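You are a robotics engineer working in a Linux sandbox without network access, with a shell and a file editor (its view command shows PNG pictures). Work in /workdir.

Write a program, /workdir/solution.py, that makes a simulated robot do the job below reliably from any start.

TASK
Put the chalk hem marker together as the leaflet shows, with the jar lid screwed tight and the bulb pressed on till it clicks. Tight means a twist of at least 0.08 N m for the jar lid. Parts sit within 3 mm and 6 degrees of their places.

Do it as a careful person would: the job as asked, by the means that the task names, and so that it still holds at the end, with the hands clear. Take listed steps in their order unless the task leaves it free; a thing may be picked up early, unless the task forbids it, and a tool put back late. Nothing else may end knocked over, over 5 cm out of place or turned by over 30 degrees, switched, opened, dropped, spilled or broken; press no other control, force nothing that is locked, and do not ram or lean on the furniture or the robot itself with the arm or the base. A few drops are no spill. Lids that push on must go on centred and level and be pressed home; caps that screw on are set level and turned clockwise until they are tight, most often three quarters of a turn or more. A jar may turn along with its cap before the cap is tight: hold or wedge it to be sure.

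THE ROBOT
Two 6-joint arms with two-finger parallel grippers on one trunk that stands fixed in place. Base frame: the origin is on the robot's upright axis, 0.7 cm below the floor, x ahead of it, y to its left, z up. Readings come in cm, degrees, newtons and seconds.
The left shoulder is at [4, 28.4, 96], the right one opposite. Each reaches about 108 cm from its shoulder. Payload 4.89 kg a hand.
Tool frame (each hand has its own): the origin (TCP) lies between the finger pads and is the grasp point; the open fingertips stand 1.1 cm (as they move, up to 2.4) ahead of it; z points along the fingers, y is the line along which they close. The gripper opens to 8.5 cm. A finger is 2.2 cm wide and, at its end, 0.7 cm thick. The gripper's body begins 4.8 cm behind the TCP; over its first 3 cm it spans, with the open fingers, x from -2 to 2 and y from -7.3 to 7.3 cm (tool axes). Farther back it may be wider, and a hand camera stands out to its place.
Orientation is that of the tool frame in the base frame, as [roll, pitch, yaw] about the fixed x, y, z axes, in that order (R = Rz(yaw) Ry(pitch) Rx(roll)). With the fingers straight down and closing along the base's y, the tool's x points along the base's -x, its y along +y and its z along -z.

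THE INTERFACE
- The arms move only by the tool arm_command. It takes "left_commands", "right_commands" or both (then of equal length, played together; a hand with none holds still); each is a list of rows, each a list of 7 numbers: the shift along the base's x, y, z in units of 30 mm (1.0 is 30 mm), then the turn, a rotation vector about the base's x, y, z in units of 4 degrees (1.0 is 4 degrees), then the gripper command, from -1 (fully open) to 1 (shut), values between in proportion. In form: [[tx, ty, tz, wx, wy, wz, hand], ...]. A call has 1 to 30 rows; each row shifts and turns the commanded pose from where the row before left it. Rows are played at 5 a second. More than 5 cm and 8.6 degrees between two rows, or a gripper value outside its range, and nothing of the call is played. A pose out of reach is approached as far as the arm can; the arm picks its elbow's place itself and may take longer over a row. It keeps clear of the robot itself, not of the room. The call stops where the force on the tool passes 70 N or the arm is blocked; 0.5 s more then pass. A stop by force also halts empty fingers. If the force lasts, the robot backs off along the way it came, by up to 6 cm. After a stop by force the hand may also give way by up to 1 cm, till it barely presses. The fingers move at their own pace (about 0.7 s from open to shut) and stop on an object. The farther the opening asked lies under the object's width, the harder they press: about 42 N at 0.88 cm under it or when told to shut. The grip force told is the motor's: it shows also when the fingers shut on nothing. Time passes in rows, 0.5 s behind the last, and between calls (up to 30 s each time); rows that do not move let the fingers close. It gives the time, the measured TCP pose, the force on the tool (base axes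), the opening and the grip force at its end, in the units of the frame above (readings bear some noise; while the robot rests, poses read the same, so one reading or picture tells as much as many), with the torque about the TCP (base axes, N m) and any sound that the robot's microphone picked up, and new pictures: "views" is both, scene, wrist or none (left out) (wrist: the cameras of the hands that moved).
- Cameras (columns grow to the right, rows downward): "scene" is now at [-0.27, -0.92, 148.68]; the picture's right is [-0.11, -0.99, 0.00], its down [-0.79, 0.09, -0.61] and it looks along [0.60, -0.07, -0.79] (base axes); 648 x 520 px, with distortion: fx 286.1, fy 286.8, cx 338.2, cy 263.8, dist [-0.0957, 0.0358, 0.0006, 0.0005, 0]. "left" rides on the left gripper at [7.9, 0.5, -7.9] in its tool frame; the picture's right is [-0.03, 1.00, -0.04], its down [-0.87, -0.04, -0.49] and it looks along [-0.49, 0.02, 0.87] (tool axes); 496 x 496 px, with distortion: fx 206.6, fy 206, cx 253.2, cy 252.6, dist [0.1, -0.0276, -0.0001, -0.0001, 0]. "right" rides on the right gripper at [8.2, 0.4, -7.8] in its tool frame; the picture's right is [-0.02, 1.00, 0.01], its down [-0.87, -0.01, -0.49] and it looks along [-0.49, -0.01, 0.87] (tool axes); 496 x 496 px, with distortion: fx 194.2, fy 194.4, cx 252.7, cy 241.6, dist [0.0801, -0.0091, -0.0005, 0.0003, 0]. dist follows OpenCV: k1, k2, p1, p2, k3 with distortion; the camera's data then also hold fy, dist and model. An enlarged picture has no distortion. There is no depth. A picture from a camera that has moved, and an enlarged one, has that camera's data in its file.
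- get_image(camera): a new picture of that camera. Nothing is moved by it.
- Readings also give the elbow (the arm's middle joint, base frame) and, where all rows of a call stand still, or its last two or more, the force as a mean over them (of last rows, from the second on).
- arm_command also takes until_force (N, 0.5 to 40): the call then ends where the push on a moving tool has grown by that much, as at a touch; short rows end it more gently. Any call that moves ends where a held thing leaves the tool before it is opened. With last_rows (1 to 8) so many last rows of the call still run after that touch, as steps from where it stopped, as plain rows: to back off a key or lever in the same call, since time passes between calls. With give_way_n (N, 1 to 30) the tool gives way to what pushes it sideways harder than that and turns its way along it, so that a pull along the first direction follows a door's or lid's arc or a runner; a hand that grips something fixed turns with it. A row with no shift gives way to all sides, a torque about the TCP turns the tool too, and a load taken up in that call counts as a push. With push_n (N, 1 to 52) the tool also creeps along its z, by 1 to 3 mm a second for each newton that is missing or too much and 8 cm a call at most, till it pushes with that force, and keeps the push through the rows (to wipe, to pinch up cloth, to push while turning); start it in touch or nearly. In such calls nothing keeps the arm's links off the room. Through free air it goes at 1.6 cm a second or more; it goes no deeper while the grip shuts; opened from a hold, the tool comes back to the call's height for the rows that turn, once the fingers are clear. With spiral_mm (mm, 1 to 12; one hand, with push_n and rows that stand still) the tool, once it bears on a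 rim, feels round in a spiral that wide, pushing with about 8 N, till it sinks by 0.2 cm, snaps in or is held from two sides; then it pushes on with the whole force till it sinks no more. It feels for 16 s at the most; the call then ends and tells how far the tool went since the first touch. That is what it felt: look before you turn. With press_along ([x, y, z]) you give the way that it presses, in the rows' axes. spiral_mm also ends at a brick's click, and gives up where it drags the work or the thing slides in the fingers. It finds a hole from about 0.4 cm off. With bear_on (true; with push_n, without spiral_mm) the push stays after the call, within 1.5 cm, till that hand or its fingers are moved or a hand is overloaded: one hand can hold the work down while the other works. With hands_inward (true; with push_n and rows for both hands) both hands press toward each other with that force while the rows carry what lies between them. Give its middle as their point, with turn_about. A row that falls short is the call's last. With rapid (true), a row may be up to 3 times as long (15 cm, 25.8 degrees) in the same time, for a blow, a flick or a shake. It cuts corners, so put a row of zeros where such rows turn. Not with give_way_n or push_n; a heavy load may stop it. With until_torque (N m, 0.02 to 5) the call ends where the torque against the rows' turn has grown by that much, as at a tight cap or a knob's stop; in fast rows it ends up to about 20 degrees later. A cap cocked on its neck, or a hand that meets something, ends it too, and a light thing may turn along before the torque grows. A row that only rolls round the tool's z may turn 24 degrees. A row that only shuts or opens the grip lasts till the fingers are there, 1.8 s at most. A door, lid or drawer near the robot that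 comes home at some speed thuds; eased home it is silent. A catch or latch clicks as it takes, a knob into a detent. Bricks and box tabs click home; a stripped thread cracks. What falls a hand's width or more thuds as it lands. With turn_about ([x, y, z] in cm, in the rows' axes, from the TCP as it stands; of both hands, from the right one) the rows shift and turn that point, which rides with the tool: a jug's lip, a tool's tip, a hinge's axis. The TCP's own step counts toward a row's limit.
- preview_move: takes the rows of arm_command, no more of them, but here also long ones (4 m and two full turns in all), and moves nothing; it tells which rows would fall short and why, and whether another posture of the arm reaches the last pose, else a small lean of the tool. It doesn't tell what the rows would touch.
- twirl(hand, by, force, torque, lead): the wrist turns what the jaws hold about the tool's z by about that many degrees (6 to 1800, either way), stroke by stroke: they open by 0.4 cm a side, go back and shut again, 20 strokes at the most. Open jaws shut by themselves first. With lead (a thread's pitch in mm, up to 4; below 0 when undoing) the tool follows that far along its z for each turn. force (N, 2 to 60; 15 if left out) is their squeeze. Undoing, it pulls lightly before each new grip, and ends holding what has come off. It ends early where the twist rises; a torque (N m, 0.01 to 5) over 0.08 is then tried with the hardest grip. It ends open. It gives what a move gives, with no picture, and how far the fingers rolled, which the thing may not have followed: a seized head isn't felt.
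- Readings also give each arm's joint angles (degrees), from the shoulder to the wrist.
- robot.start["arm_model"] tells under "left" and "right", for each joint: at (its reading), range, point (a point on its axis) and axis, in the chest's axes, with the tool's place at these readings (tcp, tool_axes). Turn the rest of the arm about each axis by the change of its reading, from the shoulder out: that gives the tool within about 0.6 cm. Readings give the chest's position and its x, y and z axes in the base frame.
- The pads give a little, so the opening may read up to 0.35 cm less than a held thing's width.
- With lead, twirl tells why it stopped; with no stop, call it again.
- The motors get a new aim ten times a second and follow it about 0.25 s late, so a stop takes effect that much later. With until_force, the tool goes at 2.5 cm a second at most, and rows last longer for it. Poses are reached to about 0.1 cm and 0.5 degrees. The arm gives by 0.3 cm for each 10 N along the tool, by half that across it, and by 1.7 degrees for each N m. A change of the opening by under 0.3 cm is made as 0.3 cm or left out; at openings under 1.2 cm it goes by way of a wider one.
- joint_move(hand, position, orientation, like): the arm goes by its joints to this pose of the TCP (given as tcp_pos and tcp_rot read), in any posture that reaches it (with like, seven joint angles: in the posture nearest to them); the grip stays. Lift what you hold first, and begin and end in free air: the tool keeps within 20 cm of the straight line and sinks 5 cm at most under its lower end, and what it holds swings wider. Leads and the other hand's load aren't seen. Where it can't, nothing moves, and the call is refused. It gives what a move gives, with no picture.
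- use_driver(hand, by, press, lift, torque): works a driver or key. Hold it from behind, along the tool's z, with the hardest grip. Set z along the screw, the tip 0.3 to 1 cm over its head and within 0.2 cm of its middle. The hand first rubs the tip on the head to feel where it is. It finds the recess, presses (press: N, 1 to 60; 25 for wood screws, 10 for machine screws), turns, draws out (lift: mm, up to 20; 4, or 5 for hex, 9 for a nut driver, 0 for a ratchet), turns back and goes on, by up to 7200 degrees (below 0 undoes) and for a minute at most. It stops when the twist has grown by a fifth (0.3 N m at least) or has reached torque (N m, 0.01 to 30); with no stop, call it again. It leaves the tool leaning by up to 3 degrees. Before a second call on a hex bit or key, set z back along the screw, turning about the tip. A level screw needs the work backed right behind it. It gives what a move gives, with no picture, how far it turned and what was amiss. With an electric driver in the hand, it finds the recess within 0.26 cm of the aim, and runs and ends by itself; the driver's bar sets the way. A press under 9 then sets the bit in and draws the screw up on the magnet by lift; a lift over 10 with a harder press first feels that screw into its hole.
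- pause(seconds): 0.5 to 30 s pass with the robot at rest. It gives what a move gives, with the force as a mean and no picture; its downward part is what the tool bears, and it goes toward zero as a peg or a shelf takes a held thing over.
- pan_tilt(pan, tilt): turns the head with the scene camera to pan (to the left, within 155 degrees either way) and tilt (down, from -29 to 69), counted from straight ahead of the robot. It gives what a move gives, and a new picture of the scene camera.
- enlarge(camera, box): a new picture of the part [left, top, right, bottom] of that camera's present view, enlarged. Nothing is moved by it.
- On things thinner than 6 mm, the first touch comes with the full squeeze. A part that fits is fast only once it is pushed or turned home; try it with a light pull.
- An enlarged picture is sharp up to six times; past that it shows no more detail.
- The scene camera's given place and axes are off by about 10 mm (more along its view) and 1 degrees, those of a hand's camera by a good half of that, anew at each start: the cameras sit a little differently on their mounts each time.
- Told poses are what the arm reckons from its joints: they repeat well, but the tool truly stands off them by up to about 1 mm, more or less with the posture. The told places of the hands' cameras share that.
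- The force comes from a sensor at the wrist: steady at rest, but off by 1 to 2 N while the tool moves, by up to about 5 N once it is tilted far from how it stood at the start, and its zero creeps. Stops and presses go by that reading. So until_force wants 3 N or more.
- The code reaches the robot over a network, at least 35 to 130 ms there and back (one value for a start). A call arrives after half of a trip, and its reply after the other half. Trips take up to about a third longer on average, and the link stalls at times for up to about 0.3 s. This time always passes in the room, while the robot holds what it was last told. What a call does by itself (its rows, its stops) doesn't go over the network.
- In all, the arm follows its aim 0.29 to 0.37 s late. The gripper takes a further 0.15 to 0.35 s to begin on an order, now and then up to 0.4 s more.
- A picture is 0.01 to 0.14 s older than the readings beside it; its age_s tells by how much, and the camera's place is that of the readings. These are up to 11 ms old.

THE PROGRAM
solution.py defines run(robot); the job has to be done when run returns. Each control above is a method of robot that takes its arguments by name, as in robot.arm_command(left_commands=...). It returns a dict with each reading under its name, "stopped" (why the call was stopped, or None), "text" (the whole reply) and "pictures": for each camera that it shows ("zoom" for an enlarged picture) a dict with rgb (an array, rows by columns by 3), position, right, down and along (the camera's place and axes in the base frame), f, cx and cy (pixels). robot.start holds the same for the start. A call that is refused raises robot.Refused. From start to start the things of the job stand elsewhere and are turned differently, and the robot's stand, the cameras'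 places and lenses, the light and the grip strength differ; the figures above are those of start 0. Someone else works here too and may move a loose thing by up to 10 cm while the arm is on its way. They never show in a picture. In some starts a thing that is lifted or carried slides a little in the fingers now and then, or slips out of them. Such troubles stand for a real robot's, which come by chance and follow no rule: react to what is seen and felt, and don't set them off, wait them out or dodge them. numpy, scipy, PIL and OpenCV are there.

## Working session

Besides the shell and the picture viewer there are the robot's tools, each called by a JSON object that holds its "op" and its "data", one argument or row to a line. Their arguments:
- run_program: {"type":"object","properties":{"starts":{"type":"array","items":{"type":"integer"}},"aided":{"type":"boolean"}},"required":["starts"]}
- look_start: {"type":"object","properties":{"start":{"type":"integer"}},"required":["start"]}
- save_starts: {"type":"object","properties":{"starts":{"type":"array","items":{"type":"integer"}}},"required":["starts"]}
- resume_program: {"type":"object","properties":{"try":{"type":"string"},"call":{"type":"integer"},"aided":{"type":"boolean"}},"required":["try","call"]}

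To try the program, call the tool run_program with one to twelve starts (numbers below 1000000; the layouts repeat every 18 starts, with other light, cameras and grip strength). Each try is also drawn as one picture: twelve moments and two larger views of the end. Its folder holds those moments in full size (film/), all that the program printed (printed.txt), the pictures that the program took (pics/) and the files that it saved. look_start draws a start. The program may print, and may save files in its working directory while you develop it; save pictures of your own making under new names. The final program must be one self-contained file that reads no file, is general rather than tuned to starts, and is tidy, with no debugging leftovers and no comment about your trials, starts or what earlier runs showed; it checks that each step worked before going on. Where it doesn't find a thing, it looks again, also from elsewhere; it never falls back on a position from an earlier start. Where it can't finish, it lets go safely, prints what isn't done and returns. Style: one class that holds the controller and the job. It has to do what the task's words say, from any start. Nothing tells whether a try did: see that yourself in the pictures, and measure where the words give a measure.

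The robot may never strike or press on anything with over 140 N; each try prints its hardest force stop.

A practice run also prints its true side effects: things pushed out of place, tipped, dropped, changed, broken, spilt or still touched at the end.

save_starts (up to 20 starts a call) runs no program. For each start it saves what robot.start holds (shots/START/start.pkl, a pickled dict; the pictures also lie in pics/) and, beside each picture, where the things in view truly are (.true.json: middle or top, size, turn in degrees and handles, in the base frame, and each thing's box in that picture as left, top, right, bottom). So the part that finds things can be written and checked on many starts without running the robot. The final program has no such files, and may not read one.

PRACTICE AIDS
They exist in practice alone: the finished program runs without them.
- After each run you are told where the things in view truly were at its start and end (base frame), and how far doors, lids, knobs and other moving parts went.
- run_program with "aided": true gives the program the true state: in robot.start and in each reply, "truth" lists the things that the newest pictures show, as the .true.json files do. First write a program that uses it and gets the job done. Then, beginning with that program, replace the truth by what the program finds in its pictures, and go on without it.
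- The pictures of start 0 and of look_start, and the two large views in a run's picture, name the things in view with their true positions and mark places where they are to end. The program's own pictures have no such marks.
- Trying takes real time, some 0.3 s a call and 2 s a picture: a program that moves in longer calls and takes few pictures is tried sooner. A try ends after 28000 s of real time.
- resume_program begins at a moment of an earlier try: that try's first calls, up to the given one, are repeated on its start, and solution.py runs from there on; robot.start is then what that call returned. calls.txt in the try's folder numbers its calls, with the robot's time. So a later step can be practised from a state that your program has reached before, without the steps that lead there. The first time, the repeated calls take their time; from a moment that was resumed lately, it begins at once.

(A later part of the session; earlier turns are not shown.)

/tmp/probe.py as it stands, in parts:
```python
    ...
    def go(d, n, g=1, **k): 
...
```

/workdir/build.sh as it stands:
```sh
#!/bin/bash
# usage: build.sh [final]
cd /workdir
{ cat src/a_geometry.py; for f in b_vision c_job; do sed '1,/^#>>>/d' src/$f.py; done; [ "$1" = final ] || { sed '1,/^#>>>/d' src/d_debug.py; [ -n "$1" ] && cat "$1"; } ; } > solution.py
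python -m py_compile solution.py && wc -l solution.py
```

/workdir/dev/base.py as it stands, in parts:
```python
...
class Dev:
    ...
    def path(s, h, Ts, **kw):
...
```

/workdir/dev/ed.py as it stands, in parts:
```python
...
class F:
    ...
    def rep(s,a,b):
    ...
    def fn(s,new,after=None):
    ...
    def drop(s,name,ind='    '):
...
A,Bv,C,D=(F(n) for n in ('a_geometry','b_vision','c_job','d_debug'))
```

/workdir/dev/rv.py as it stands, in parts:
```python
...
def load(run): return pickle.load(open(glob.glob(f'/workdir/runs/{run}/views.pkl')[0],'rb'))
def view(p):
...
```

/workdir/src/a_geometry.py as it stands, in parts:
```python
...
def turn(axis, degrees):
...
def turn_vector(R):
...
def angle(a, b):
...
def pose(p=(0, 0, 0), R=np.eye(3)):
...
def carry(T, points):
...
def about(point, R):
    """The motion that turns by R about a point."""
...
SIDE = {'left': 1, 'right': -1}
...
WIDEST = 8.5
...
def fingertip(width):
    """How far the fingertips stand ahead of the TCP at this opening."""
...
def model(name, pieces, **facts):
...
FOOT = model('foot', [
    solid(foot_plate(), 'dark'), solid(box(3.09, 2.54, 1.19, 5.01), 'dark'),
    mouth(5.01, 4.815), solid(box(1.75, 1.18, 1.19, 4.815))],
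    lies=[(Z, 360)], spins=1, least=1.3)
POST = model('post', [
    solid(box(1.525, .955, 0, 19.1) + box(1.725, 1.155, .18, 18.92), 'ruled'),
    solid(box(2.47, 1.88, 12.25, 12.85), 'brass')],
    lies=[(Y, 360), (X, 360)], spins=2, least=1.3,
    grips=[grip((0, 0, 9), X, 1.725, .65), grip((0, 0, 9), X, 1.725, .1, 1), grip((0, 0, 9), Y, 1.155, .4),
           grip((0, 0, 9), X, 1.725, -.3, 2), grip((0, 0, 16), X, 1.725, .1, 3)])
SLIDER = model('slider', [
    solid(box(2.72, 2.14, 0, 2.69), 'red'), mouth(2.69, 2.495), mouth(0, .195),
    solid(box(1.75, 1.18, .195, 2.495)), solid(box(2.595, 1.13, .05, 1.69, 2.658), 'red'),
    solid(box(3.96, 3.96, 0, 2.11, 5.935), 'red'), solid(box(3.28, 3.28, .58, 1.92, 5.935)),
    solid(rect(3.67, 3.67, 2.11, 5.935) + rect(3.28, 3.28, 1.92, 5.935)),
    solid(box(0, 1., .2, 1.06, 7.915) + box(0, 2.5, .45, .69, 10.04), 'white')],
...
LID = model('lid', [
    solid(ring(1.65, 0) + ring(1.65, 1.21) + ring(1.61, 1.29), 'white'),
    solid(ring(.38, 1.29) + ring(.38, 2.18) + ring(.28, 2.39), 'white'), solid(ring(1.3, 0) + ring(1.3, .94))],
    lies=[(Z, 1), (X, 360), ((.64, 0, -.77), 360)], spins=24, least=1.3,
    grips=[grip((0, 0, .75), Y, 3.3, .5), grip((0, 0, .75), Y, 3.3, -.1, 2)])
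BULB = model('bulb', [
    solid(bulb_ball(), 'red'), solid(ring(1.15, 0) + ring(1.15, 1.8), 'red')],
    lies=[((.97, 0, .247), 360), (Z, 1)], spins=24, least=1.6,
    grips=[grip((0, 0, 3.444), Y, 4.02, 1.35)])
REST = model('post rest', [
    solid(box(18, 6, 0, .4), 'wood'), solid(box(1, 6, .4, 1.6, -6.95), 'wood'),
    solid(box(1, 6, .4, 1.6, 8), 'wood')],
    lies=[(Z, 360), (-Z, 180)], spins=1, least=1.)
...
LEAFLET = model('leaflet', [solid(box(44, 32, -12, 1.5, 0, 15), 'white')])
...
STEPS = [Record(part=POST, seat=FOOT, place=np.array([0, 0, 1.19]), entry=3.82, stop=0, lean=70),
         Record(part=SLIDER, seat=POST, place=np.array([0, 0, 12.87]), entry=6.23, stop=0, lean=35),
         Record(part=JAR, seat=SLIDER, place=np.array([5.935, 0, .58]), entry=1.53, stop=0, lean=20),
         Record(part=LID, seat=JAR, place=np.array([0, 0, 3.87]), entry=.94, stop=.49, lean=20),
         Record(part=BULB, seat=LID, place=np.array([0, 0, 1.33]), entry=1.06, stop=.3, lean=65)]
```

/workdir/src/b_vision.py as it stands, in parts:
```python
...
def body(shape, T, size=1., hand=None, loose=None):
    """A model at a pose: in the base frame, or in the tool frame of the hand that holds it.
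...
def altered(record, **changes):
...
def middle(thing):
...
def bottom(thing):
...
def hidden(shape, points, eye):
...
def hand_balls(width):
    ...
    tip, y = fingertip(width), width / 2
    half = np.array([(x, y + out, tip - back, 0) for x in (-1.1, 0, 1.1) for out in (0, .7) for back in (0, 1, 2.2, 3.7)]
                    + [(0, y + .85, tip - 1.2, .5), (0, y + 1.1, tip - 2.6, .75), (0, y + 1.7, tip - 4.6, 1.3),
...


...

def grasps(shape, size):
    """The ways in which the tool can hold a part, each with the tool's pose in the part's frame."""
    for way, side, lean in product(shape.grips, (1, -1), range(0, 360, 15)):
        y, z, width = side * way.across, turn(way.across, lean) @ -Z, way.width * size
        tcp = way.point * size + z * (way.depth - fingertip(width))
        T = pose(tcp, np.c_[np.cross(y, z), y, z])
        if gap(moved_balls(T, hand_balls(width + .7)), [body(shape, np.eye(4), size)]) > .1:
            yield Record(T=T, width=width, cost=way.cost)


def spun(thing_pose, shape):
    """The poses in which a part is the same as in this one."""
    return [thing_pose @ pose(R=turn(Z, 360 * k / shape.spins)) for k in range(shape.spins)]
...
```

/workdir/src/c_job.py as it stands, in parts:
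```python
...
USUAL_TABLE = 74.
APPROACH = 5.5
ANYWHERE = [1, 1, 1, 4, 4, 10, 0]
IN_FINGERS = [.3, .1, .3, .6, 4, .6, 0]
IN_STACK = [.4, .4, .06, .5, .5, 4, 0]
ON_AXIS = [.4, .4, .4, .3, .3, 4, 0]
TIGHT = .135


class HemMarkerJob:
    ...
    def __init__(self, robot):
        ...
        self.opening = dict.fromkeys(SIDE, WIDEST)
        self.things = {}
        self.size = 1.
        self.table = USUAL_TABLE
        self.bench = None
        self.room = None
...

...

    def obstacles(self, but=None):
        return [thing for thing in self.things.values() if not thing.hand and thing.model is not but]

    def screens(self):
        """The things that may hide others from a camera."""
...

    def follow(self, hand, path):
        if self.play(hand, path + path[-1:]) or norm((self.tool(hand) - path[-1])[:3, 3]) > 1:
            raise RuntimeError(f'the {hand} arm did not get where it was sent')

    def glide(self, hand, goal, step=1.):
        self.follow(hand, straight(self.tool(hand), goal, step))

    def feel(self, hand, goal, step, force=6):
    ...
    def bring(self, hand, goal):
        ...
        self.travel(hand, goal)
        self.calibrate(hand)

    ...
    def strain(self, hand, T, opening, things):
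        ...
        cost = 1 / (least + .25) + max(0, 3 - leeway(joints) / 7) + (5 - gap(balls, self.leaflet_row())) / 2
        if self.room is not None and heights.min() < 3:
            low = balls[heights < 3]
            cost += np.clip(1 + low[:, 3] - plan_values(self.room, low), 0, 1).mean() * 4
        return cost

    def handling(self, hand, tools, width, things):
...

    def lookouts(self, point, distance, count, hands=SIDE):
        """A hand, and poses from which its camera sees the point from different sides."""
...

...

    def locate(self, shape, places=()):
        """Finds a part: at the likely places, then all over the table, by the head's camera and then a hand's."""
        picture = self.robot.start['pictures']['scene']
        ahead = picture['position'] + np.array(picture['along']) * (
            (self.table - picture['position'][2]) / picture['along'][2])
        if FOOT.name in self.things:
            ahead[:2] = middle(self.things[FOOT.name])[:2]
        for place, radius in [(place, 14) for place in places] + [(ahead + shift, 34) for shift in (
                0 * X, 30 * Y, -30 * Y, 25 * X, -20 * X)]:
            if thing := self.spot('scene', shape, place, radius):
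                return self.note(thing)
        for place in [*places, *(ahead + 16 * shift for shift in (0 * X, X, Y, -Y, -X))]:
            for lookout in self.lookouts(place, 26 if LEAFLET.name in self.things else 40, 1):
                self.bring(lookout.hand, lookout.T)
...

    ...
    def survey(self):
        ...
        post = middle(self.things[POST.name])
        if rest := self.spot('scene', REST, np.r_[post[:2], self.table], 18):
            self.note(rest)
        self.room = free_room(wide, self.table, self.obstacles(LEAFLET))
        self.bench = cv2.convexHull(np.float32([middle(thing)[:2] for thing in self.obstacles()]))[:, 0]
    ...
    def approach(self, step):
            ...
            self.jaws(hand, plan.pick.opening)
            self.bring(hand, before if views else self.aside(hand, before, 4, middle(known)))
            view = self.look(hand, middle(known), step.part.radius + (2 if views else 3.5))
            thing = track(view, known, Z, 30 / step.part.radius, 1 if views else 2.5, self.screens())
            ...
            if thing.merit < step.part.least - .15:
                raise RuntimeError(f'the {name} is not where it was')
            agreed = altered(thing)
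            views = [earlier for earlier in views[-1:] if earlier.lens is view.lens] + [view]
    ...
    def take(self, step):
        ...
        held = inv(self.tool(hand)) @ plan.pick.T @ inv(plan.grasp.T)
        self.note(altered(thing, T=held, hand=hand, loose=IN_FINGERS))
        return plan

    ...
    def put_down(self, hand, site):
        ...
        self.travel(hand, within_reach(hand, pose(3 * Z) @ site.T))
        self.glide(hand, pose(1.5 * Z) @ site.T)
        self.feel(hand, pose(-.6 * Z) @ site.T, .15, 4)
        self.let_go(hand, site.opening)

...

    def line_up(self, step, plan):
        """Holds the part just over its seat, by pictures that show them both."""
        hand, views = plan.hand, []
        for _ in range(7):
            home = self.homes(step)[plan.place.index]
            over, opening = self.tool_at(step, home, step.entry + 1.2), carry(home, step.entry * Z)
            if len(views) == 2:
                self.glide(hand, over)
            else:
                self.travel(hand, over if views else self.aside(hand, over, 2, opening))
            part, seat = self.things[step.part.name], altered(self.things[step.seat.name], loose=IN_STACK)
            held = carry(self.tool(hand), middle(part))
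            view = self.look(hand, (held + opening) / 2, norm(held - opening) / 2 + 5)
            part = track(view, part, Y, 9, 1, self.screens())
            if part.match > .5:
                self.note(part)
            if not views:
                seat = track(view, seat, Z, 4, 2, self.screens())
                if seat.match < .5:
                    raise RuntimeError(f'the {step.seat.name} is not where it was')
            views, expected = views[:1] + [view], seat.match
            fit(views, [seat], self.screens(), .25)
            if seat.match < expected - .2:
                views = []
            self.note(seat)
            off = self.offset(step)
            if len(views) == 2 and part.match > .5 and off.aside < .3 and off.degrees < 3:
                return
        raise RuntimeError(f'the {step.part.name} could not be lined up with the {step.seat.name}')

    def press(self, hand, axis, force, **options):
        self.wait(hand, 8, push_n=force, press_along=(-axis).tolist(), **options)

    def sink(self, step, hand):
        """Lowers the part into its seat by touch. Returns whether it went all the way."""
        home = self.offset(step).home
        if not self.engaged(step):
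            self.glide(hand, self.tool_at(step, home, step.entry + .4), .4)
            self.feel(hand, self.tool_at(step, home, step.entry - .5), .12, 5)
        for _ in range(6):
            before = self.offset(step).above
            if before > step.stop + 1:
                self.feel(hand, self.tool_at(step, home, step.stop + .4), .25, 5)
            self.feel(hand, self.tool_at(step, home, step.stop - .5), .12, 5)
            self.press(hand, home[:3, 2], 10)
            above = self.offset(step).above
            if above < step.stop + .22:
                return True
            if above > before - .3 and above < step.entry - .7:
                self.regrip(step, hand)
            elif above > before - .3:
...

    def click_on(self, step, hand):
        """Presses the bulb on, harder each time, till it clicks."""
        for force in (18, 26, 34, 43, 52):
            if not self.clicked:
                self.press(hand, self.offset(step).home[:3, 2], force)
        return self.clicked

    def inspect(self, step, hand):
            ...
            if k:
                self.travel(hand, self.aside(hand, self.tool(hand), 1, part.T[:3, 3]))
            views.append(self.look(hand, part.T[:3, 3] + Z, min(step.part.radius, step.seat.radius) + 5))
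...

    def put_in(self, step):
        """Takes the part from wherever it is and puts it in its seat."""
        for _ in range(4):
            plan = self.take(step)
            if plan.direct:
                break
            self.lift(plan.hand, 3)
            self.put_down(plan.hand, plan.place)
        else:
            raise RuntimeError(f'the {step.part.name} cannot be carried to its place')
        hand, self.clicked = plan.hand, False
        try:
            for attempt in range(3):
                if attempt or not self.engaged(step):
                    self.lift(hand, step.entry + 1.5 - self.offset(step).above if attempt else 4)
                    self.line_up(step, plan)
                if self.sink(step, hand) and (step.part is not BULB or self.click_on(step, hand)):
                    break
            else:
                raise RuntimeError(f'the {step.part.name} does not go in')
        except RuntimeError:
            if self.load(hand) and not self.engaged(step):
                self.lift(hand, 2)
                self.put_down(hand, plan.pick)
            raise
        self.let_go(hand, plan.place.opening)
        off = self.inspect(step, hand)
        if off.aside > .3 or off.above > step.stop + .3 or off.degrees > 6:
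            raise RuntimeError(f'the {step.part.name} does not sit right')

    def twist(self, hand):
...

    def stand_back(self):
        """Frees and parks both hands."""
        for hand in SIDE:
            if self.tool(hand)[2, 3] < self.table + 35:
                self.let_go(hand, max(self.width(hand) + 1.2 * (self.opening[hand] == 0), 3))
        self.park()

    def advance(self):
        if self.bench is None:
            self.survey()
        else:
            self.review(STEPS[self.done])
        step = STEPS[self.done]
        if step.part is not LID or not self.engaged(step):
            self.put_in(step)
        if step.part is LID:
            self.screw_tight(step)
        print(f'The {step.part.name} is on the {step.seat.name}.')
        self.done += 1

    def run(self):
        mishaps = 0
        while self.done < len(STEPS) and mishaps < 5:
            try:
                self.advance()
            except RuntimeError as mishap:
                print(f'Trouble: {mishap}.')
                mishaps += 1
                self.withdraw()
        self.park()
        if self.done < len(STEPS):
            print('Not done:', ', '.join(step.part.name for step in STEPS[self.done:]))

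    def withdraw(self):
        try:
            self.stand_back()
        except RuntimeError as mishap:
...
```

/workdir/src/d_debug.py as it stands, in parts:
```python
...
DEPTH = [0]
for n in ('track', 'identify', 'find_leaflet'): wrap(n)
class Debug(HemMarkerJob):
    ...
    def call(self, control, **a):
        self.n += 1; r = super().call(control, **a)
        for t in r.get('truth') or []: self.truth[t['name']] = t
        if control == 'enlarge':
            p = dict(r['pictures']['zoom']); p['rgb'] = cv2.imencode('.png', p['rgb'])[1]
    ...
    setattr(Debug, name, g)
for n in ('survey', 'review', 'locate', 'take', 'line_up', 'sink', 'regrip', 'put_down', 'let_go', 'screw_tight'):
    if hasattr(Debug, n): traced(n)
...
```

View /tmp/a.png

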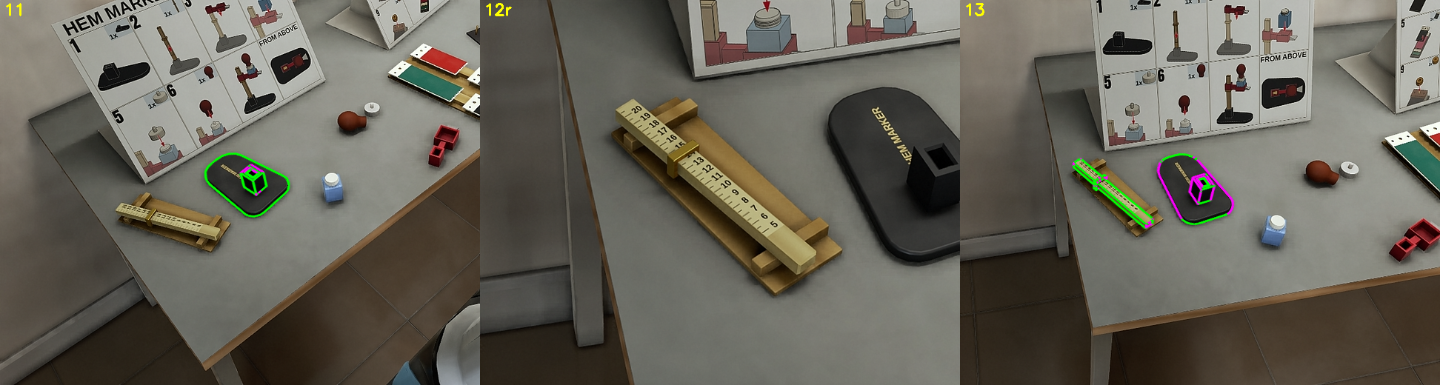

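```bash
cd /workdir && python dev/rv.py 011_start117 22r 23r 24r 9r; python - <<'EOF'
import json,glob,numpy as np
for s in [*range(19),27,28,41,45,63]:
    T={}
    for f in glob.glob(f'/workdir/shots/{s}/pics/*.true.json'):
        for t in json.load(open(f))['things']: T[t['name']]=t
    f=T.get('hem marker foot')
    if not f: print(s,'no foot'); continue
    print(s, f['centre'], f['yaw'], [ (n.split()[-1], round(float(np.hypot(*(np.array(T[n]['centre'])-f['centre'])[:2]))), T[n]['tilt']) for n in ('ruled post','nozzle slider','chalk jar','jar lid','puffer bulb','post rest','card rest') if n in T])
EOF
```

```text
0 [77.6, -5.7, 77.1] -7.0 [('post', 39, 96), ('slider', 16, 0), ('jar', 19, 0), ('lid', 27, 0), ('bulb', 21, 76), ('rest', 37, 0), ('rest', 32, 0)]
1 [54.8, 19.6, 76.4] -157.0 [('post', 19, 90), ('slider', 17, 0), ('jar', 18, 0), ('lid', 30, 0), ('bulb', 17, 76), ('rest', 17, 0), ('rest', 46, 0)]
2 [58.4, 11.3, 75.5] -147.0 [('post', 20, 90), ('slider', 27, 0), ('jar', 11, 0), ('lid', 18, 0), ('bulb', 28, 76), ('rest', 18, 0)]
3 [67.5, -15.6, 75.7] -174.0 [('post', 12, 90), ('slider', 32, 0), ('jar', 24, 0), ('lid', 16, 0), ('bulb', 14, 75), ('rest', 11, 0)]
4 [62.6, -35.8, 75.7] 9.0 [('post', 15, 90), ('slider', 39, 0), ('jar', 17, 0), ('lid', 31, 0), ('bulb', 25, 76), ('rest', 14, 0), ('rest', 51, 0)]
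5 [64.5, -34.6, 77.1] -88.0 [('post', 17, 85), ('slider', 25, 0), ('jar', 35, 0), ('lid', 14, 0), ('bulb', 37, 76), ('rest', 15, 0)]
6 [53.8, 12.7, 76.9] 13.0 [('post', 16, 90), ('slider', 32, 0), ('jar', 25, 0), ('lid', 32, 0), ('bulb', 21, 76), ('rest', 16, 0)]
7 [68.6, -42.3, 76.5] -161.0 [('post', 24, 90), ('slider', 14, 0), ('jar', 11, 0), ('lid', 32, 0), ('bulb', 19, 76), ('rest', 24, 0), ('rest', 42, 0)]
8 [46.2, 13.7, 76.8] 44.0 [('post', 9, 90), ('slider', 19, 0), ('jar', 21, 0), ('lid', 48, 0), ('bulb', 22, 76), ('rest', 9, 0), ('rest', 56, 0)]
9 [68.4, 2.4, 76.2] 114.0 [('post', 16, 88), ('slider', 33, 0), ('jar', 18, 0), ('lid', 13, 0), ('bulb', 27, 76), ('rest', 20, 180)]
10 [55.7, 3.2, 77.0] -56.0 [('post', 17, 90), ('slider', 19, 0), ('jar', 29, 0), ('lid', 19, 0), ('bulb', 32, 76), ('rest', 19, 0), ('rest', 50, 0)]
11 [68.6, 8.4, 77.3] 167.0 [('post', 27, 84), ('slider', 24, 0), ('jar', 11, 0), ('lid', 27, 0), ('bulb', 25, 76), ('rest', 21, 0)]
12 [48.4, -0.8, 75.7] 168.0 [('post', 30, 96), ('slider', 22, 0), ('jar', 20, 0), ('lid', 16, 0), ('bulb', 23, 75), ('rest', 32, 0), ('rest', 36, 0)]
13 [34.1, 14.8, 77.0] 112.0 [('post', 27, 90), ('slider', 23, 0), ('jar', 30, 0), ('lid', 31, 0), ('bulb', 24, 75), ('rest', 28, 0), ('rest', 52, 0)]
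14 [60.0, 15.4, 75.7] 130.0 [('post', 17, 96), ('slider', 33, 0), ('jar', 20, 0), ('lid', 15, 0), ('bulb', 39, 75), ('rest', 19, 0)]
15 [57.1, 4.8, 76.0] -125.0 [('post', 16, 94), ('slider', 25, 0), ('jar', 26, 0), ('lid', 31, 0), ('bulb', 21, 76), ('rest', 17, 0)]
16 [58.6, 19.8, 76.2] -47.0 [('post', 20, 90), ('slider', 14, 0), ('jar', 17, 0), ('lid', 22, 0), ('bulb', 28, 76), ('rest', 23, 0), ('rest', 46, 0)]
17 [69.0, 10.3, 76.9] -71.0 [('post', 24, 90), ('slider', 14, 0), ('jar', 12, 0), ('lid', 14, 0), ('bulb', 27, 76), ('rest', 25, 0)]
18 [77.6, -5.7, 77.1] -7.0 [('post', 39, 96), ('slider', 16, 0), ('jar', 19, 0), ('lid', 27, 0), ('bulb', 21, 76), ('rest', 37, 0), ('rest', 32, 0)]
27 [68.4, 2.4, 76.2] 114.0 [('post', 16, 88), ('slider', 33, 0), ('jar', 18, 0), ('lid', 13, 0), ('bulb', 27, 76), ('rest', 20, 180)]
28 [55.7, 3.2, 77.0] -56.0 [('post', 17, 90), ('slider', 19, 0), ('jar', 29, 0), ('lid', 19, 0), ('bulb', 32, 76), ('rest', 19, 0), ('rest', 50, 0)]
41 [64.5, -34.6, 77.1] -88.0 [('post', 17, 85), ('slider', 25, 0), ('jar', 35, 0), ('lid', 14, 0), ('bulb', 37, 76), ('rest', 15, 0)]
45 [68.4, 2.4, 76.2] 114.0 [('post', 16, 88), ('slider', 33, 0), ('jar', 18, 0), ('lid', 13, 0), ('bulb', 27, 76), ('rest', 20, 180)]
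63 [68.4, 2.4, 76.2] 114.0 [('post', 16, 88), ('slider', 33, 0), ('jar', 18, 0), ('lid', 13, 0), ('bulb', 27, 76), ('rest', 20, 180)]
```

View /tmp/a.png

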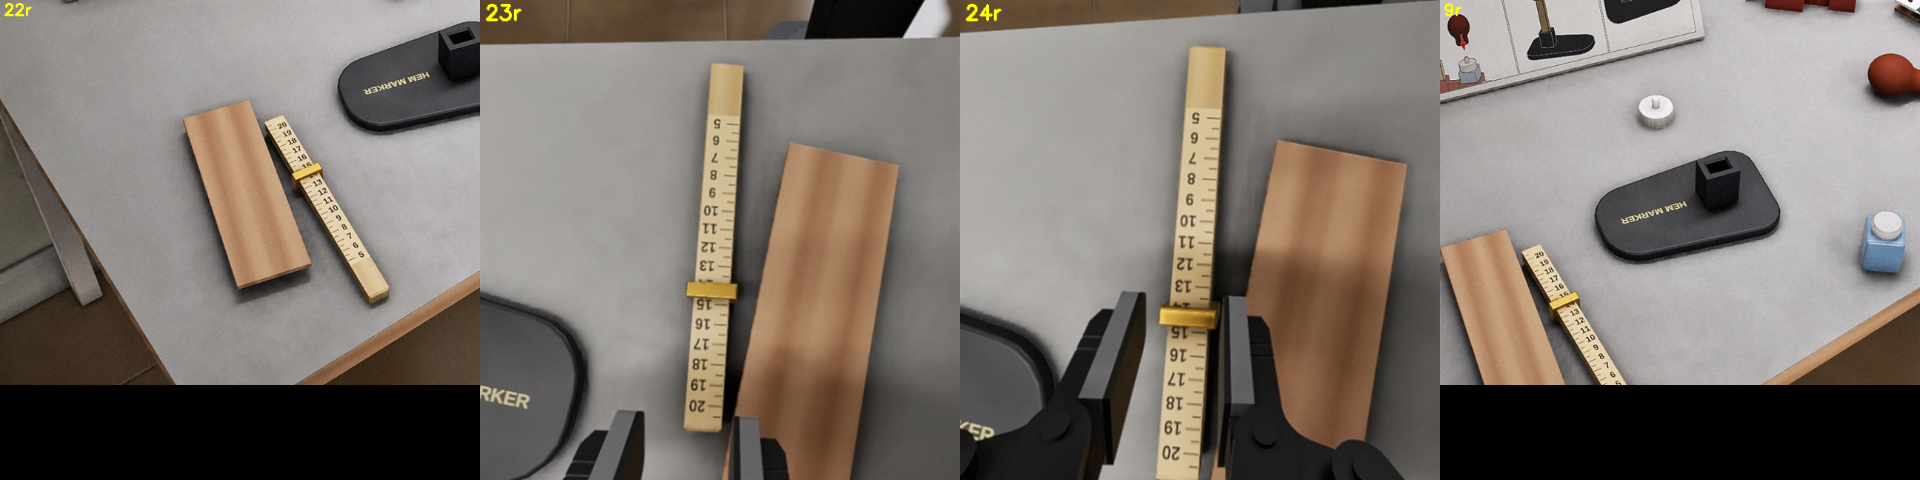

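```bash
cd /workdir/dev && cat > held.py <<'EOF'
from rv import *
SNUG=[.15,.05,.15,.4,.5,.4,0]
def dev(a,t):
    d=inv(a.T)@t.T; return f'{d[:3,3].round(2)} {turn_vector(t.T[:3,:3]@a.T[:3,:3].T).round(1)}'
for run in sys.argv[1:]:
    L=load(run); anchor=None
    for k,p in enumerate(L):
        h=[n for n,b in p['things'].items() if b['hand']]
        if not h: anchor=None; continue
        v=view(p); t=v.things[h[0]]
        if anchor is None: anchor=t; c=0
        c+=1
        if c>3: continue
        s=best_fit(v,[altered(anchor,loose=SNUG)],v.screens); l=track(v,anchor,Y,9,1,v.screens)
        print(run[-4:],k,h[0],f'snug {s.merit:.2f} {s.match:.2f}',dev(anchor,s),f'| loose {l.merit:.2f}',dev(anchor,l))
EOF
python held.py 011_start108 011_start117 011_start121 011_start19 | awk 'NR<8 || NR>10'
```

```text
t108 28 post snug 1.45 0.80 [-0.01 -0.14  0.01] [ 0.2  0.1 -0.1] | loose 1.48 [-0.01 -0.17  0.02] [ 0.3  0.5 -0.2]
t108 29 post snug 1.43 0.78 [-0.01 -0.03  0.02] [ 0.2  0.  -0.1] | loose 1.50 [-0.01 -0.02  0.02] [ 0.3 -0.6 -0.2]
t108 30 post snug 1.43 0.81 [-0.   -0.03  0.05] [ 0.2 -0.  -0.1] | loose 1.46 [ 0.   -0.03  0.05] [ 0.3  0.1 -0.2]
t108 42 slider snug 2.17 0.95 [-0.06  0.03  0.01] [-0.   0.   0.2] | loose 2.18 [-0.06  0.03  0.01] [-0.   0.   0.2]
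t108 48 slider snug 2.16 0.95 [-0.09  0.    0.01] [-0.   0.1  0.1] | loose 2.16 [-0.09  0.    0.  ] [-0.1  0.2  0.1]
t108 52 slider snug 2.18 0.95 [-0.03  0.02 -0.07] [-0.1  0.1  0.2] | loose 2.18 [-0.03  0.03 -0.07] [-0.1  0.1  0.2]
t108 56 slider snug 2.17 0.96 [-0.09  0.04 -0.03] [-0.   0.1  0.2] | loose 2.18 [-0.09  0.04 -0.04] [-0.   0.1  0.2]
t121 27 post snug 1.43 0.72 [-0.06 -0.   -0.1 ] [-0.2  0.1  0.2] | loose 1.49 [-0.06 -0.09 -0.05] [-0.2  1.3  0.2]
t121 28 post snug 1.44 0.79 [-0.05 -0.03 -0.17] [-0.2  0.2  0.2] | loose 1.49 [-0.06  0.02 -0.25] [-0.2  0.7  0.2]
t121 34 slider snug 1.58 0.81 [ 0.09 -0.06  0.  ] [-0.  -0.1  0. ] | loose 1.59 [ 0.11 -0.08 -0.01] [-0.  -0.2  0.1]
t121 35 slider snug 1.65 0.89 [ 0.03 -0.07  0.02] [-0.  -0.1  0. ] | loose 1.67 [ 0.06 -0.09 -0.01] [ 0.  -0.1  0.1]
t121 41 jar snug 1.59 0.93 [-0.04  0.08 -0.06] [-0.1  0.2 -0. ] | loose 1.60 [-0.05  0.1  -0.09] [-0.1  0.5 -0. ]
t121 42 jar snug 1.58 0.93 [-0.01  0.07  0.  ] [-0.1  0.2 -0. ] | loose 1.60 [-0.02  0.09 -0.03] [-0.1  0.4  0. ]
t121 48 lid snug 1.07 0.84 [-0.15  0.04 -0.06] [-0.  -0.2 -0. ] | loose 1.03 [-0.19  0.04 -0.09] [-0.1 -1.3 -0. ]
t121 49 lid snug 1.12 0.89 [-0.11  0.05 -0.04] [-0.  -0.1 -0. ] | loose 1.09 [-0.15  0.06 -0.07] [-0.  -0.2 -0. ]
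t121 59 bulb snug 0.95 0.41 [ 0.   -0.01 -0.13] [-0.  0. -0.] | loose 1.07 [ 0.01 -0.04 -0.27] [-0.  -0.1 -0. ]
t121 60 bulb snug 1.74 0.95 [ 0.06  0.04 -0.04] [0. 0. 0.] | loose 1.75 [ 0.24  0.04 -0.08] [ 0.  -2.8  0. ]
rt19 27 post snug 1.25 0.83 [ 0.13 -0.07 -0.  ] [ 0.1  0.1 -0.2] | loose 1.33 [ 0.14 -0.12  0.02] [ 0.1  0.9 -0.1]
rt19 28 post snug 1.17 0.79 [ 0.09 -0.05 -0.05] [ 0.1  0.1 -0.2] | loose 1.32 [ 0.1  -0.14 -0.02] [ 0.1  4.  -0.2]
rt19 34 slider snug 2.03 0.93 [-0.01  0.03  0.01] [-0.1 -0.2 -0. ] | loose 2.03 [-0.01  0.03  0.01] [-0.2 -0.3 -0.1]
rt19 35 slider snug 2.01 0.94 [-0.02  0.02  0.02] [-0.1 -0.2 -0. ] | loose 2.01 [-0.02  0.02  0.02] [-0.1 -0.3 -0. ]
rt19 41 jar snug 1.64 0.91 [ 0.1  -0.   -0.05] [-0.   0.1  0. ] | loose 1.64 [ 0.1  -0.   -0.06] [-0.   0.3  0.1]
rt19 42 jar snug 1.62 0.95 [ 0.06  0.04 -0.02] [0.  0.1 0. ] | loose 1.62 [ 0.08  0.04 -0.05] [ 0.   0.5 -0. ]
rt19 48 lid snug 1.19 0.87 [ 0.17 -0.01 -0.09] [ 0.1  0.3 -0. ] | loose 1.18 [ 0.2  -0.01 -0.13] [ 0.1  0.7 -0. ]
rt19 49 lid snug 1.17 0.88 [ 0.15 -0.01 -0.08] [ 0.1  0.2 -0. ] | loose 1.20 [ 0.19 -0.01 -0.12] [ 0.1  0.8 -0. ]
rt19 59 bulb snug 1.06 0.49 [-0.04  0.02 -0.07] [-0.  0. -0.] | loose 1.13 [ 0.01  0.03 -0.13] [ 0.   0.8 -0. ]
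rt19 60 bulb snug 1.90 0.95 [-0.13  0.07 -0.02] [-0.  0. -0.] | loose 1.92 [-0.74  0.08 -0.05] [ 0.  -9.5  0. ]
rt19 61 bulb snug 1.79 0.93 [-0.14  0.09 -0.03] [-0.  0. -0.] | loose 1.78 [-0.13  0.1  -0.03] [-0.   0.2 -0. ]
rt19 74 bulb snug 1.11 0.55 [ 0.06  0.   -0.04] [ 0.  0. -0.] | loose 1.10 [ 0.07  0.02 -0.09] [-0.  -0.4  0. ]
rt19 75 bulb snug 1.90 0.92 [ 0.09 -0.12  0.01] [-0.1  0.  -0.1] | loose 1.92 [ 0.08 -0.14  0.02] [-0.   0.2 -0. ]
```

```bash
cd /workdir/dev && python - <<'EOF'
from ed import *
Bv.rep("for out in (0, .7) for back in (0, 1, 2.2, 3.7)]", "for out, count in ((0, 7), (.7, 4))\n                     for back in np.linspace(0, 3.8, count)]")
Bv.fn('''def grasps(shape, size):
    """The ways in which the tool can hold a part, each with the tool's pose in the part's frame.

    It counts against a way if the hand's camera looks straight down the part and misses its lower end.
    """
    for way, side, lean in product(shape.grips, (1, -1), range(0, 360, 15)):
        y, z, width = side * way.across, turn(way.across, lean) @ -Z, way.width * size
        tcp = way.point * size + z * (way.depth - fingertip(width))
        T = pose(tcp, np.c_[np.cross(y, z), y, z])
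        if gap(moved_balls(T, hand_balls(width + .5)), [body(shape, np.eye(4), size)]) > .2:
            yield Record(T=T, width=width, cost=way.cost + max(0, 33 - angle(carry(T, (8, 0, -8)), Z)) / 8)
''')
Bv.fn('''def in_sight(thing, point, eye, screens):
    """The share of a thing's edges round a point that the screens leave open to an eye."""
    edges = outline(thing.model, carry(inv(thing.T), eye) / thing.size, .3)[0]
    edges = carry(thing.T, edges * thing.size)
    edges = edges[norm(edges - point, axis=1) < 4]
    seen = np.ones(len(edges), bool)
    for screen in screens:
        back = inv(screen.T)
        seen &= ~hidden(screen.model, carry(back, edges) / screen.size, carry(back, eye) / screen.size)
    return seen.sum() / (len(seen) + 1)
''', after='outline')
C.rep('''IN_FINGERS = [.3, .1, .3, .6, 4, .6, 0]
''','''AS_GRIPPED = [.15, .05, .15, .4, .5, .4, 0]
SLID = [.3, .1, .3, .6, 4, .6, 0]
''')
C.rep("        self.things = {}\n", "        self.things = {}\n        self.decoys = []\n        self.source = None\n")
C.fn('''    def follow(self, hand, path):
        stopped = self.play(hand, path + path[-1:])
        if not stopped and norm((self.tool(hand) - path[-1])[:3, 3]) > .4:
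            stopped = self.play(hand, straight(self.tool(hand), path[-1], .5))
        if stopped or norm((self.tool(hand) - path[-1])[:3, 3]) > 1:
            raise RuntimeError(f'the {hand} arm did not get where it was sent')
''')
C.fn('''    def obstacles(self, but=None):
        return [thing for thing in self.things.values()
                if not thing.hand and thing.model is not but and thing.model is not REST]
''')
C.rep('''        if self.room is not None and heights.min() < 3:
            low = balls[heights < 3]
            cost += np.clip(1 + low[:, 3] - plan_values(self.room, low), 0, 1).mean() * 4
''','''        if self.room is not None and heights.min() < 3:
            low, rests = balls[heights < 3], [thing for thing in self.things.values() if thing.model is REST]
            cost += np.clip(1 + low[:, 3] - plan_values(self.room, low), 0, 1).mean() * 4
            cost += max(0, .8 - gap(low, rests)) * 4
''')
C.drop('aside')
C.fn('''    def viewpoint(self, hand, T, thing, point, other):
        """A pose beside T from which the camera sees the thing round a point, and not as from the other pose."""
        ahead, across, opening = np.cross(T[:3, 1], -Z), T[:3, 1], round(self.width(hand), 1)
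        carried = [body(make(opening), np.eye(4)) for make in (finger_pads, finger_links)]
        carried += [thing for thing in self.things.values() if thing.hand == hand]
        options = [(100, within_reach(hand, T))]
        for forth, side in ((0, 0), (-6, 0), (4, 0), (0, 5), (0, -5), (-4, 4), (-4, -4)):
            near = pose(forth * ahead + side * across) @ T
            camera = near @ self.mounts[hand]
            sight = point - camera[:3, 3]
            screens = [altered(screen, T=near @ screen.T) for screen in carried]
            cost = self.strain(hand, near, opening, self.obstacles()) + max(0, angle(sight, camera[:3, 2]) - 28) / 3
            cost -= min(angle(sight, point - (other @ self.mounts[hand])[:3, 3]), 30) / 8
            options.append((cost - 5 * in_sight(thing, point, camera[:3, 3], screens), near))
        return min(options, key=lambda option: option[0])[1]
''', after='lookouts')
C.fn('''    def doubted(self, thing):
        """The thing, with less merit if a hand's camera has already missed it at that place."""
        missed = any(name == thing.model.name and norm(place - middle(thing)) < 3 for name, place in self.decoys)
        return altered(thing, merit=thing.merit - .4 * missed)
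''', after='calibrate')
C.fn('''    def spot(self, camera, shape, areas):
        """Looks for a model in the areas, each a place and a radius. Returns the best find, or None."""
        best = None
        for place, radius in areas:
            view, level = self.look(camera, place, radius), place[2]
            taken = [thing for thing in self.obstacles(shape)
                     if thing.model is LEAFLET or (thing.model is SLIDER and level < self.table + 3)]
            hints = [search(view, all_yaws(shape, self.size, level, shape.lies[0], blob), shape.radius / 2 + 1)[0]
                     for blob in blobs(view, shape, level + 1.5, taken, int(60 / shape.radius))]
            for hint in sorted((hint for hint in hints if hint.score > .5), key=lambda hint: -hint.score)[:4]:
                at = middle(lowered(view, hint, level + 1.5))
                close = self.look(camera, at, shape.radius + 4)
                thing = self.doubted(identify(close, shape, self.size, level, at, self.screens()))
                if thing.merit > (best.merit if best else shape.least):
                    hover = bottom(thing) - level
                    best = lowered(close, thing, middle(thing)[2] - hover + np.clip(hover, 0, 1.3) * (shape is POST))
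                if thing.merit > shape.least + .4:
                    return best
        return best
''')
C.fn('''    def areas(self):
        """Overlapping areas that cover the job's part of the table, the likeliest first."""
        picture = self.robot.start['pictures']['scene']
        centre = picture['position'] + np.array(picture['along']) * (
            (self.table - picture['position'][2]) / picture['along'][2])
        if FOOT.name in self.things:
            centre[:2] = middle(self.things[FOOT.name])[:2]
        return [(centre + shift, 34) for shift in (0 * X, 30 * Y, -30 * Y, 25 * X, -20 * X)]
''', after='spot')
C.fn('''    def locate(self, shape, places=()):
        """Finds a part: at the likely places, then all over the table, by the head's camera and then a hand's."""
        areas = self.areas()
        if thing := self.spot('scene', shape, [(place, 14) for place in places] + areas):
            return self.note(thing)
        for place in [*places, *((place + areas[0][0]) / 2 for place, _ in areas)]:
            for lookout in self.lookouts(place, 26 if LEAFLET.name in self.things else 40, 1):
                self.bring(lookout.hand, lookout.T)
                self.jaws(lookout.hand, WIDEST)
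                if thing := self.spot(lookout.hand, shape, [(place, 22)]):
                    return self.note(thing)
        raise RuntimeError(f'the {shape.name} is nowhere to be seen')
''')
C.rep('''        if rest := self.spot('scene', REST, np.r_[post[:2], self.table], 18):
            self.note(rest)
''','''        rest = self.spot('scene', REST, [(np.r_[post[:2], self.table], 18)])
        if rest and abs(carry(inv(rest.T), post)[1]) > 3.5:
            self.note(rest)
''')
C.fn('''    def review(self):
        """Looks afresh at the foot and at the parts still to come: any may have been moved."""
        foot, step = self.things[FOOT.name], STEPS[self.done]
        view = self.look('scene', np.r_[self.bench.mean(0), self.table], 34)
        for shape in [FOOT] + [later.part for later in STEPS[self.done:]]:
            known = altered(self.things[shape.name], loose=ANYWHERE)
            seen = self.doubted(track(view, known, Z, 3, 1, self.screens()))
            turned = norm(turn_vector(seen.T[:3, :3] @ known.T[:3, :3].T)) > 4 and shape is FOOT
            if seen.merit > shape.least and not turned:
                continue
            below = np.r_[middle(known)[:2], self.table]
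            if shape is FOOT:
                self.move_marker(self.locate(FOOT, [below]), foot)
            elif shape is step.part:
                self.locate(shape, [below, self.homes(step)[0][:3, 3]])
            else:
                self.note(self.spot('scene', shape, [(below, 16)]) or known)
''')
C.fn('''    def move_marker(self, seen, foot):
        """Takes note that the foot, with all that is on it, has been moved along the table to where it is seen."""
        yaw = turn_vector(seen.T[:3, :3] @ foot.T[:3, :3].T)[2]
        motion = pose((middle(seen) - middle(foot)) * (1, 1, 0)) @ about(middle(foot), turn(Z, yaw))
        for thing in [foot] + [self.things[step.part.name] for step in STEPS[:self.done]]:
            self.note(altered(thing, T=motion @ thing.T))
''', after='review')
C.fn('''    def take_stock(self):
        """After trouble: goes back over parts that have come off, and sees if the next is in its seat already."""
        while self.done:
            known = altered(self.things[STEPS[self.done - 1].part.name], loose=ANYWHERE)
            view = self.look('scene', middle(known), known.model.radius + 4)
            fallen = track(view, known, Z, 3, 1.5, self.screens()).match < .5 and self.spot(
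                'scene', known.model, self.areas())
            if not fallen or fallen.merit < known.model.least + .3:
                break
            self.note(fallen)
            self.done -= 1
        step = STEPS[self.done]
        if not self.engaged(step):
            seated = body(step.part, self.homes(step)[0] @ pose(step.stop * Z), self.size, loose=ANYWHERE)
            view = self.look('scene', middle(seated), step.part.radius + 4)
            if self.doubted(track(view, seated, Z, 3, 1, self.screens())).merit > step.part.least + .2:
                self.note(seated)
''', after='move_marker')
C.rep('''            self.bring(hand, before if views else self.aside(hand, before, 4, middle(known)))
''','''            aside = self.viewpoint(hand, pose(4 * Z) @ before, known, middle(known), before)
            self.bring(hand, before if views else aside)
''')
C.rep('''                raise RuntimeError(f'the {name} is not where it was')
            agreed''','''                self.decoys.append((name, middle(known)))
                raise RuntimeError(f'the {name} is not where it was')
            agreed''')
C.rep('''        self.note(altered(thing, T=held, hand=hand, loose=IN_FINGERS))
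''','''        self.note(altered(thing, T=held, hand=hand))
        self.source = plan.pick
''')
C.rep('''        self.glide(hand, pose(1.5 * Z) @ site.T)
        self.feel(hand, pose(-.6 * Z) @ site.T, .15, 4)
''','''        if not self.feel(hand, pose(Z) @ site.T, .3):
            self.feel(hand, pose(-.6 * Z) @ site.T, .15, 4)
''')
C.fn('''    def line_up(self, step, plan):
        """Holds the part just over its seat, which it measures from two sides on the way."""
        hand, views, finds = plan.hand, [], []
        gripped, seat = self.things[step.part.name], altered(self.things[step.seat.name], loose=IN_STACK)
        for stage in range(6):
            home = self.homes(step)[plan.place.index]
            over, opening = self.tool_at(step, home, step.entry + 1.2), carry(home, step.entry * Z)
            if stage < 2:
                over = self.viewpoint(hand, pose(2 * Z) @ over, seat, opening, self.tool(hand) if stage else over)
            self.travel(hand, over)
            held = carry(self.tool(hand), middle(gripped))
            view = self.look(hand, (held + opening) / 2, norm(held - opening) / 2 + 5)
            part = best_fit(view, [altered(gripped, loose=AS_GRIPPED)], self.screens())
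            slid = track(view, altered(gripped, loose=SLID), Y, 15, 1.5, self.screens())
            if slid.merit > part.merit + .17:
                part = gripped = slid
            self.note(part)
            views = views[:2] + [view]
            if stage < 2:
                finds.append(track(view, seat, Z, 4, 2, self.screens()))
            if stage:
                seats = [altered(find) for find in finds]
                for each in seats:
                    fit(views, [each], self.screens(), .3)
                if max(each.match for each in seats) < .5:
                    raise RuntimeError(f'the {step.seat.name} is not where it was')
                self.note(max(seats, key=lambda each: each.match))
            off = self.offset(step)
            if stage > 1 and part.match > .5 and off.aside < .3 and off.degrees < 3:
                return
        raise RuntimeError(f'the {step.part.name} could not be lined up with the {step.seat.name}')
''')
C.fn('''    def press(self, hand, axis, force):
        """Pushes against the axis with this force, then eases off by as much as the arm has given."""
        self.wait(hand, 8, push_n=force, press_along=(-axis).tolist())
        push = axis @ self.readings[f'{hand}_wrist_force']
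        self.play(hand, [pose(axis * max(0, push - 2) * GIVE) @ self.tool(hand)] * 2)
''')
C.rep("APPROACH = 5.5\n","APPROACH = 5.5\nGIVE = .04\n")
C.fn('''    def sink(self, step, hand):
        """Lowers the part into its seat by touch. Returns whether it is deep enough to be let go."""
        home = self.offset(step).home
        if not self.engaged(step):
            self.glide(hand, self.tool_at(step, home, step.entry + .5), .4)
            self.feel(hand, self.tool_at(step, home, step.entry - .5), .12, 5)
        for _ in range(6):
            before = self.offset(step).above
            if before > step.stop + 1:
                self.feel(hand, self.tool_at(step, home, step.stop + .4), .25, 7)
            self.feel(hand, self.tool_at(step, home, step.stop - .5), .12, 5)
            self.press(hand, home[:3, 2], 10)
            above = self.offset(step).above
            if above < step.stop + .1 or above > before - .3:
                break
        return above < max(step.stop + .3, step.entry - 1)
''')
C.drop('regrip')
C.fn('''    def click_on(self, step, hand):
        """Presses the bulb on, harder each time, till it clicks."""
        for force in (18, 26, 34, 43, 52):
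            if not self.clicked:
                self.press(hand, self.offset(step).home[:3, 2], force)
''')
C.rep('''self.travel(hand, self.aside(hand, self.tool(hand), 1, part.T[:3, 3]))''','''here = self.tool(hand)
                self.travel(hand, self.viewpoint(hand, pose(Z) @ here, part, part.T[:3, 3], here))''')
C.fn('''    def put_in(self, step):
        """Takes the part from wherever it is and puts it in its seat; one that is in it already is pressed home."""
        for _ in range(4):
            plan = self.take(step)
            if plan.direct:
                break
            self.lift(plan.hand, 3)
            self.put_down(plan.hand, plan.place)
        else:
            raise RuntimeError(f'the {step.part.name} cannot be carried to its place')
        hand, again = plan.hand, self.engaged(step)
        for attempt in range(2):
            if not again:
                self.clicked = False
                self.lift(hand, step.entry + 1.5 - self.offset(step).above if attempt else 4)
                self.line_up(step, plan)
            if self.sink(step, hand) or again:
                break
        else:
            raise RuntimeError(f'the {step.part.name} does not go in')
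        self.source = None
        if step.part is BULB:
            self.click_on(step, hand)
        self.let_go(hand, plan.place.opening)
        off = self.inspect(step, hand)
        if off.aside > .45 or off.above > step.stop + (.5 if again else .3) or off.degrees > (9 if again else 6):
            raise RuntimeError(f'the {step.part.name} does not sit right')
        if step.part is BULB and not self.clicked:
            raise RuntimeError('the bulb has not clicked')
''')
C.fn('''    def stand_back(self):
        """Sets down what is carried, and frees and parks both hands."""
        for hand in SIDE:
            if self.load(hand) and self.source:
                self.lift(hand, 2)
                self.put_down(hand, self.source)
            elif self.tool(hand)[2, 3] < self.table + 35:
                self.let_go(hand, max(self.width(hand) + 1.2 * (self.opening[hand] == 0), 3))
        self.park()
''')
C.fn('''    def advance(self):
        """Does the next step."""
        self.park()
        if self.bench is None:
            self.survey()
        else:
            self.review()
        step = STEPS[self.done]
        if step.part is not LID or not self.engaged(step):
            self.put_in(step)
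        if step.part is LID:
            self.screw_tight(step)
        print(f'The {step.part.name} is on the {step.seat.name}.')
        self.done += 1
''')
C.drop('withdraw')
C.fn('''    def succeeds(self, action):
        try:
            action()
        except (RuntimeError, ValueError, cv2.error) as trouble:
            print(f'Trouble: {trouble}.')
            return False
        return True
''', after='advance')
C.fn('''    def run(self):
        troubles = 0
        while self.done < len(STEPS) and troubles < MOST_TROUBLES:
            if not self.succeeds(self.advance):
                troubles += 1
                if not any(self.succeeds(self.stand_back) for _ in range(3)):
                    break
                if self.bench is not None:
                    self.succeeds(self.take_stock)
        self.succeeds(self.park)
        if self.done < len(STEPS):
            print('Not done:', ', '.join(step.part.name for step in STEPS[self.done:]))
''')
C.rep("TIGHT = .135\n","TIGHT = .135\nMOST_TROUBLES = 12\n")
D.rep('''    def withdraw(self):
        log('TROUBLE', traceback.format_exc().splitlines()[-1]); super().withdraw()
''','''    def succeeds(self, action):
        def a():
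            try: action()
            except Exception as e: log('TROUBLE', str(e) if isinstance(e, RuntimeError) else traceback.format_exc(), self.width('left'), self.width('right')); raise
        return super().succeeds(a)
MOST_TROUBLES = 5
''')
D.rep("'regrip', ","'take_stock', ")
D.rep("for n in ('track', 'identify', 'find_leaflet')","for n in ('track', 'identify', 'find_leaflet', 'best_fit')")
D.rep("        for t in r.get('truth') or []: self.truth[t['name']] = t\n","        if control == 'enlarge': self.truth = {}\n        for t in r.get('truth') or []: self.truth[t['name']] = t\n")
EOF
tail -n 12 ../src/c_job.py; cd ..; ./build.sh
```

```text
            if not self.succeeds(self.advance):
                troubles += 1
                if not any(self.succeeds(self.stand_back) for _ in range(3)):
                    break
                if self.bench is not None:
                    self.succeeds(self.take_stock)
        self.succeeds(self.park)
        if self.done < len(STEPS):
            print('Not done:', ', '.join(step.part.name for step in STEPS[self.done:]))

def run(robot):
    HemMarkerJob(robot).run()
1538 solution.py
```

```bash
cd /workdir/dev && python - <<'EOF'
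from ed import *
C.rep("if step.part is BULB and not self.clicked:","if step.part is BULB and not self.clicked and not again:")
C.rep("if self.load(hand) and self.source:","if self.load(hand) and not self.engaged(STEPS[self.done]):")
C.rep("        self.source = None\n        if step.part is BULB","        if step.part is BULB")
C.rep("STEPS[self.done:]))\n\ndef run","STEPS[self.done:]))\n\n\ndef run")
EOF
cd ..; ./build.sh
```

```text
1538 solution.py
```

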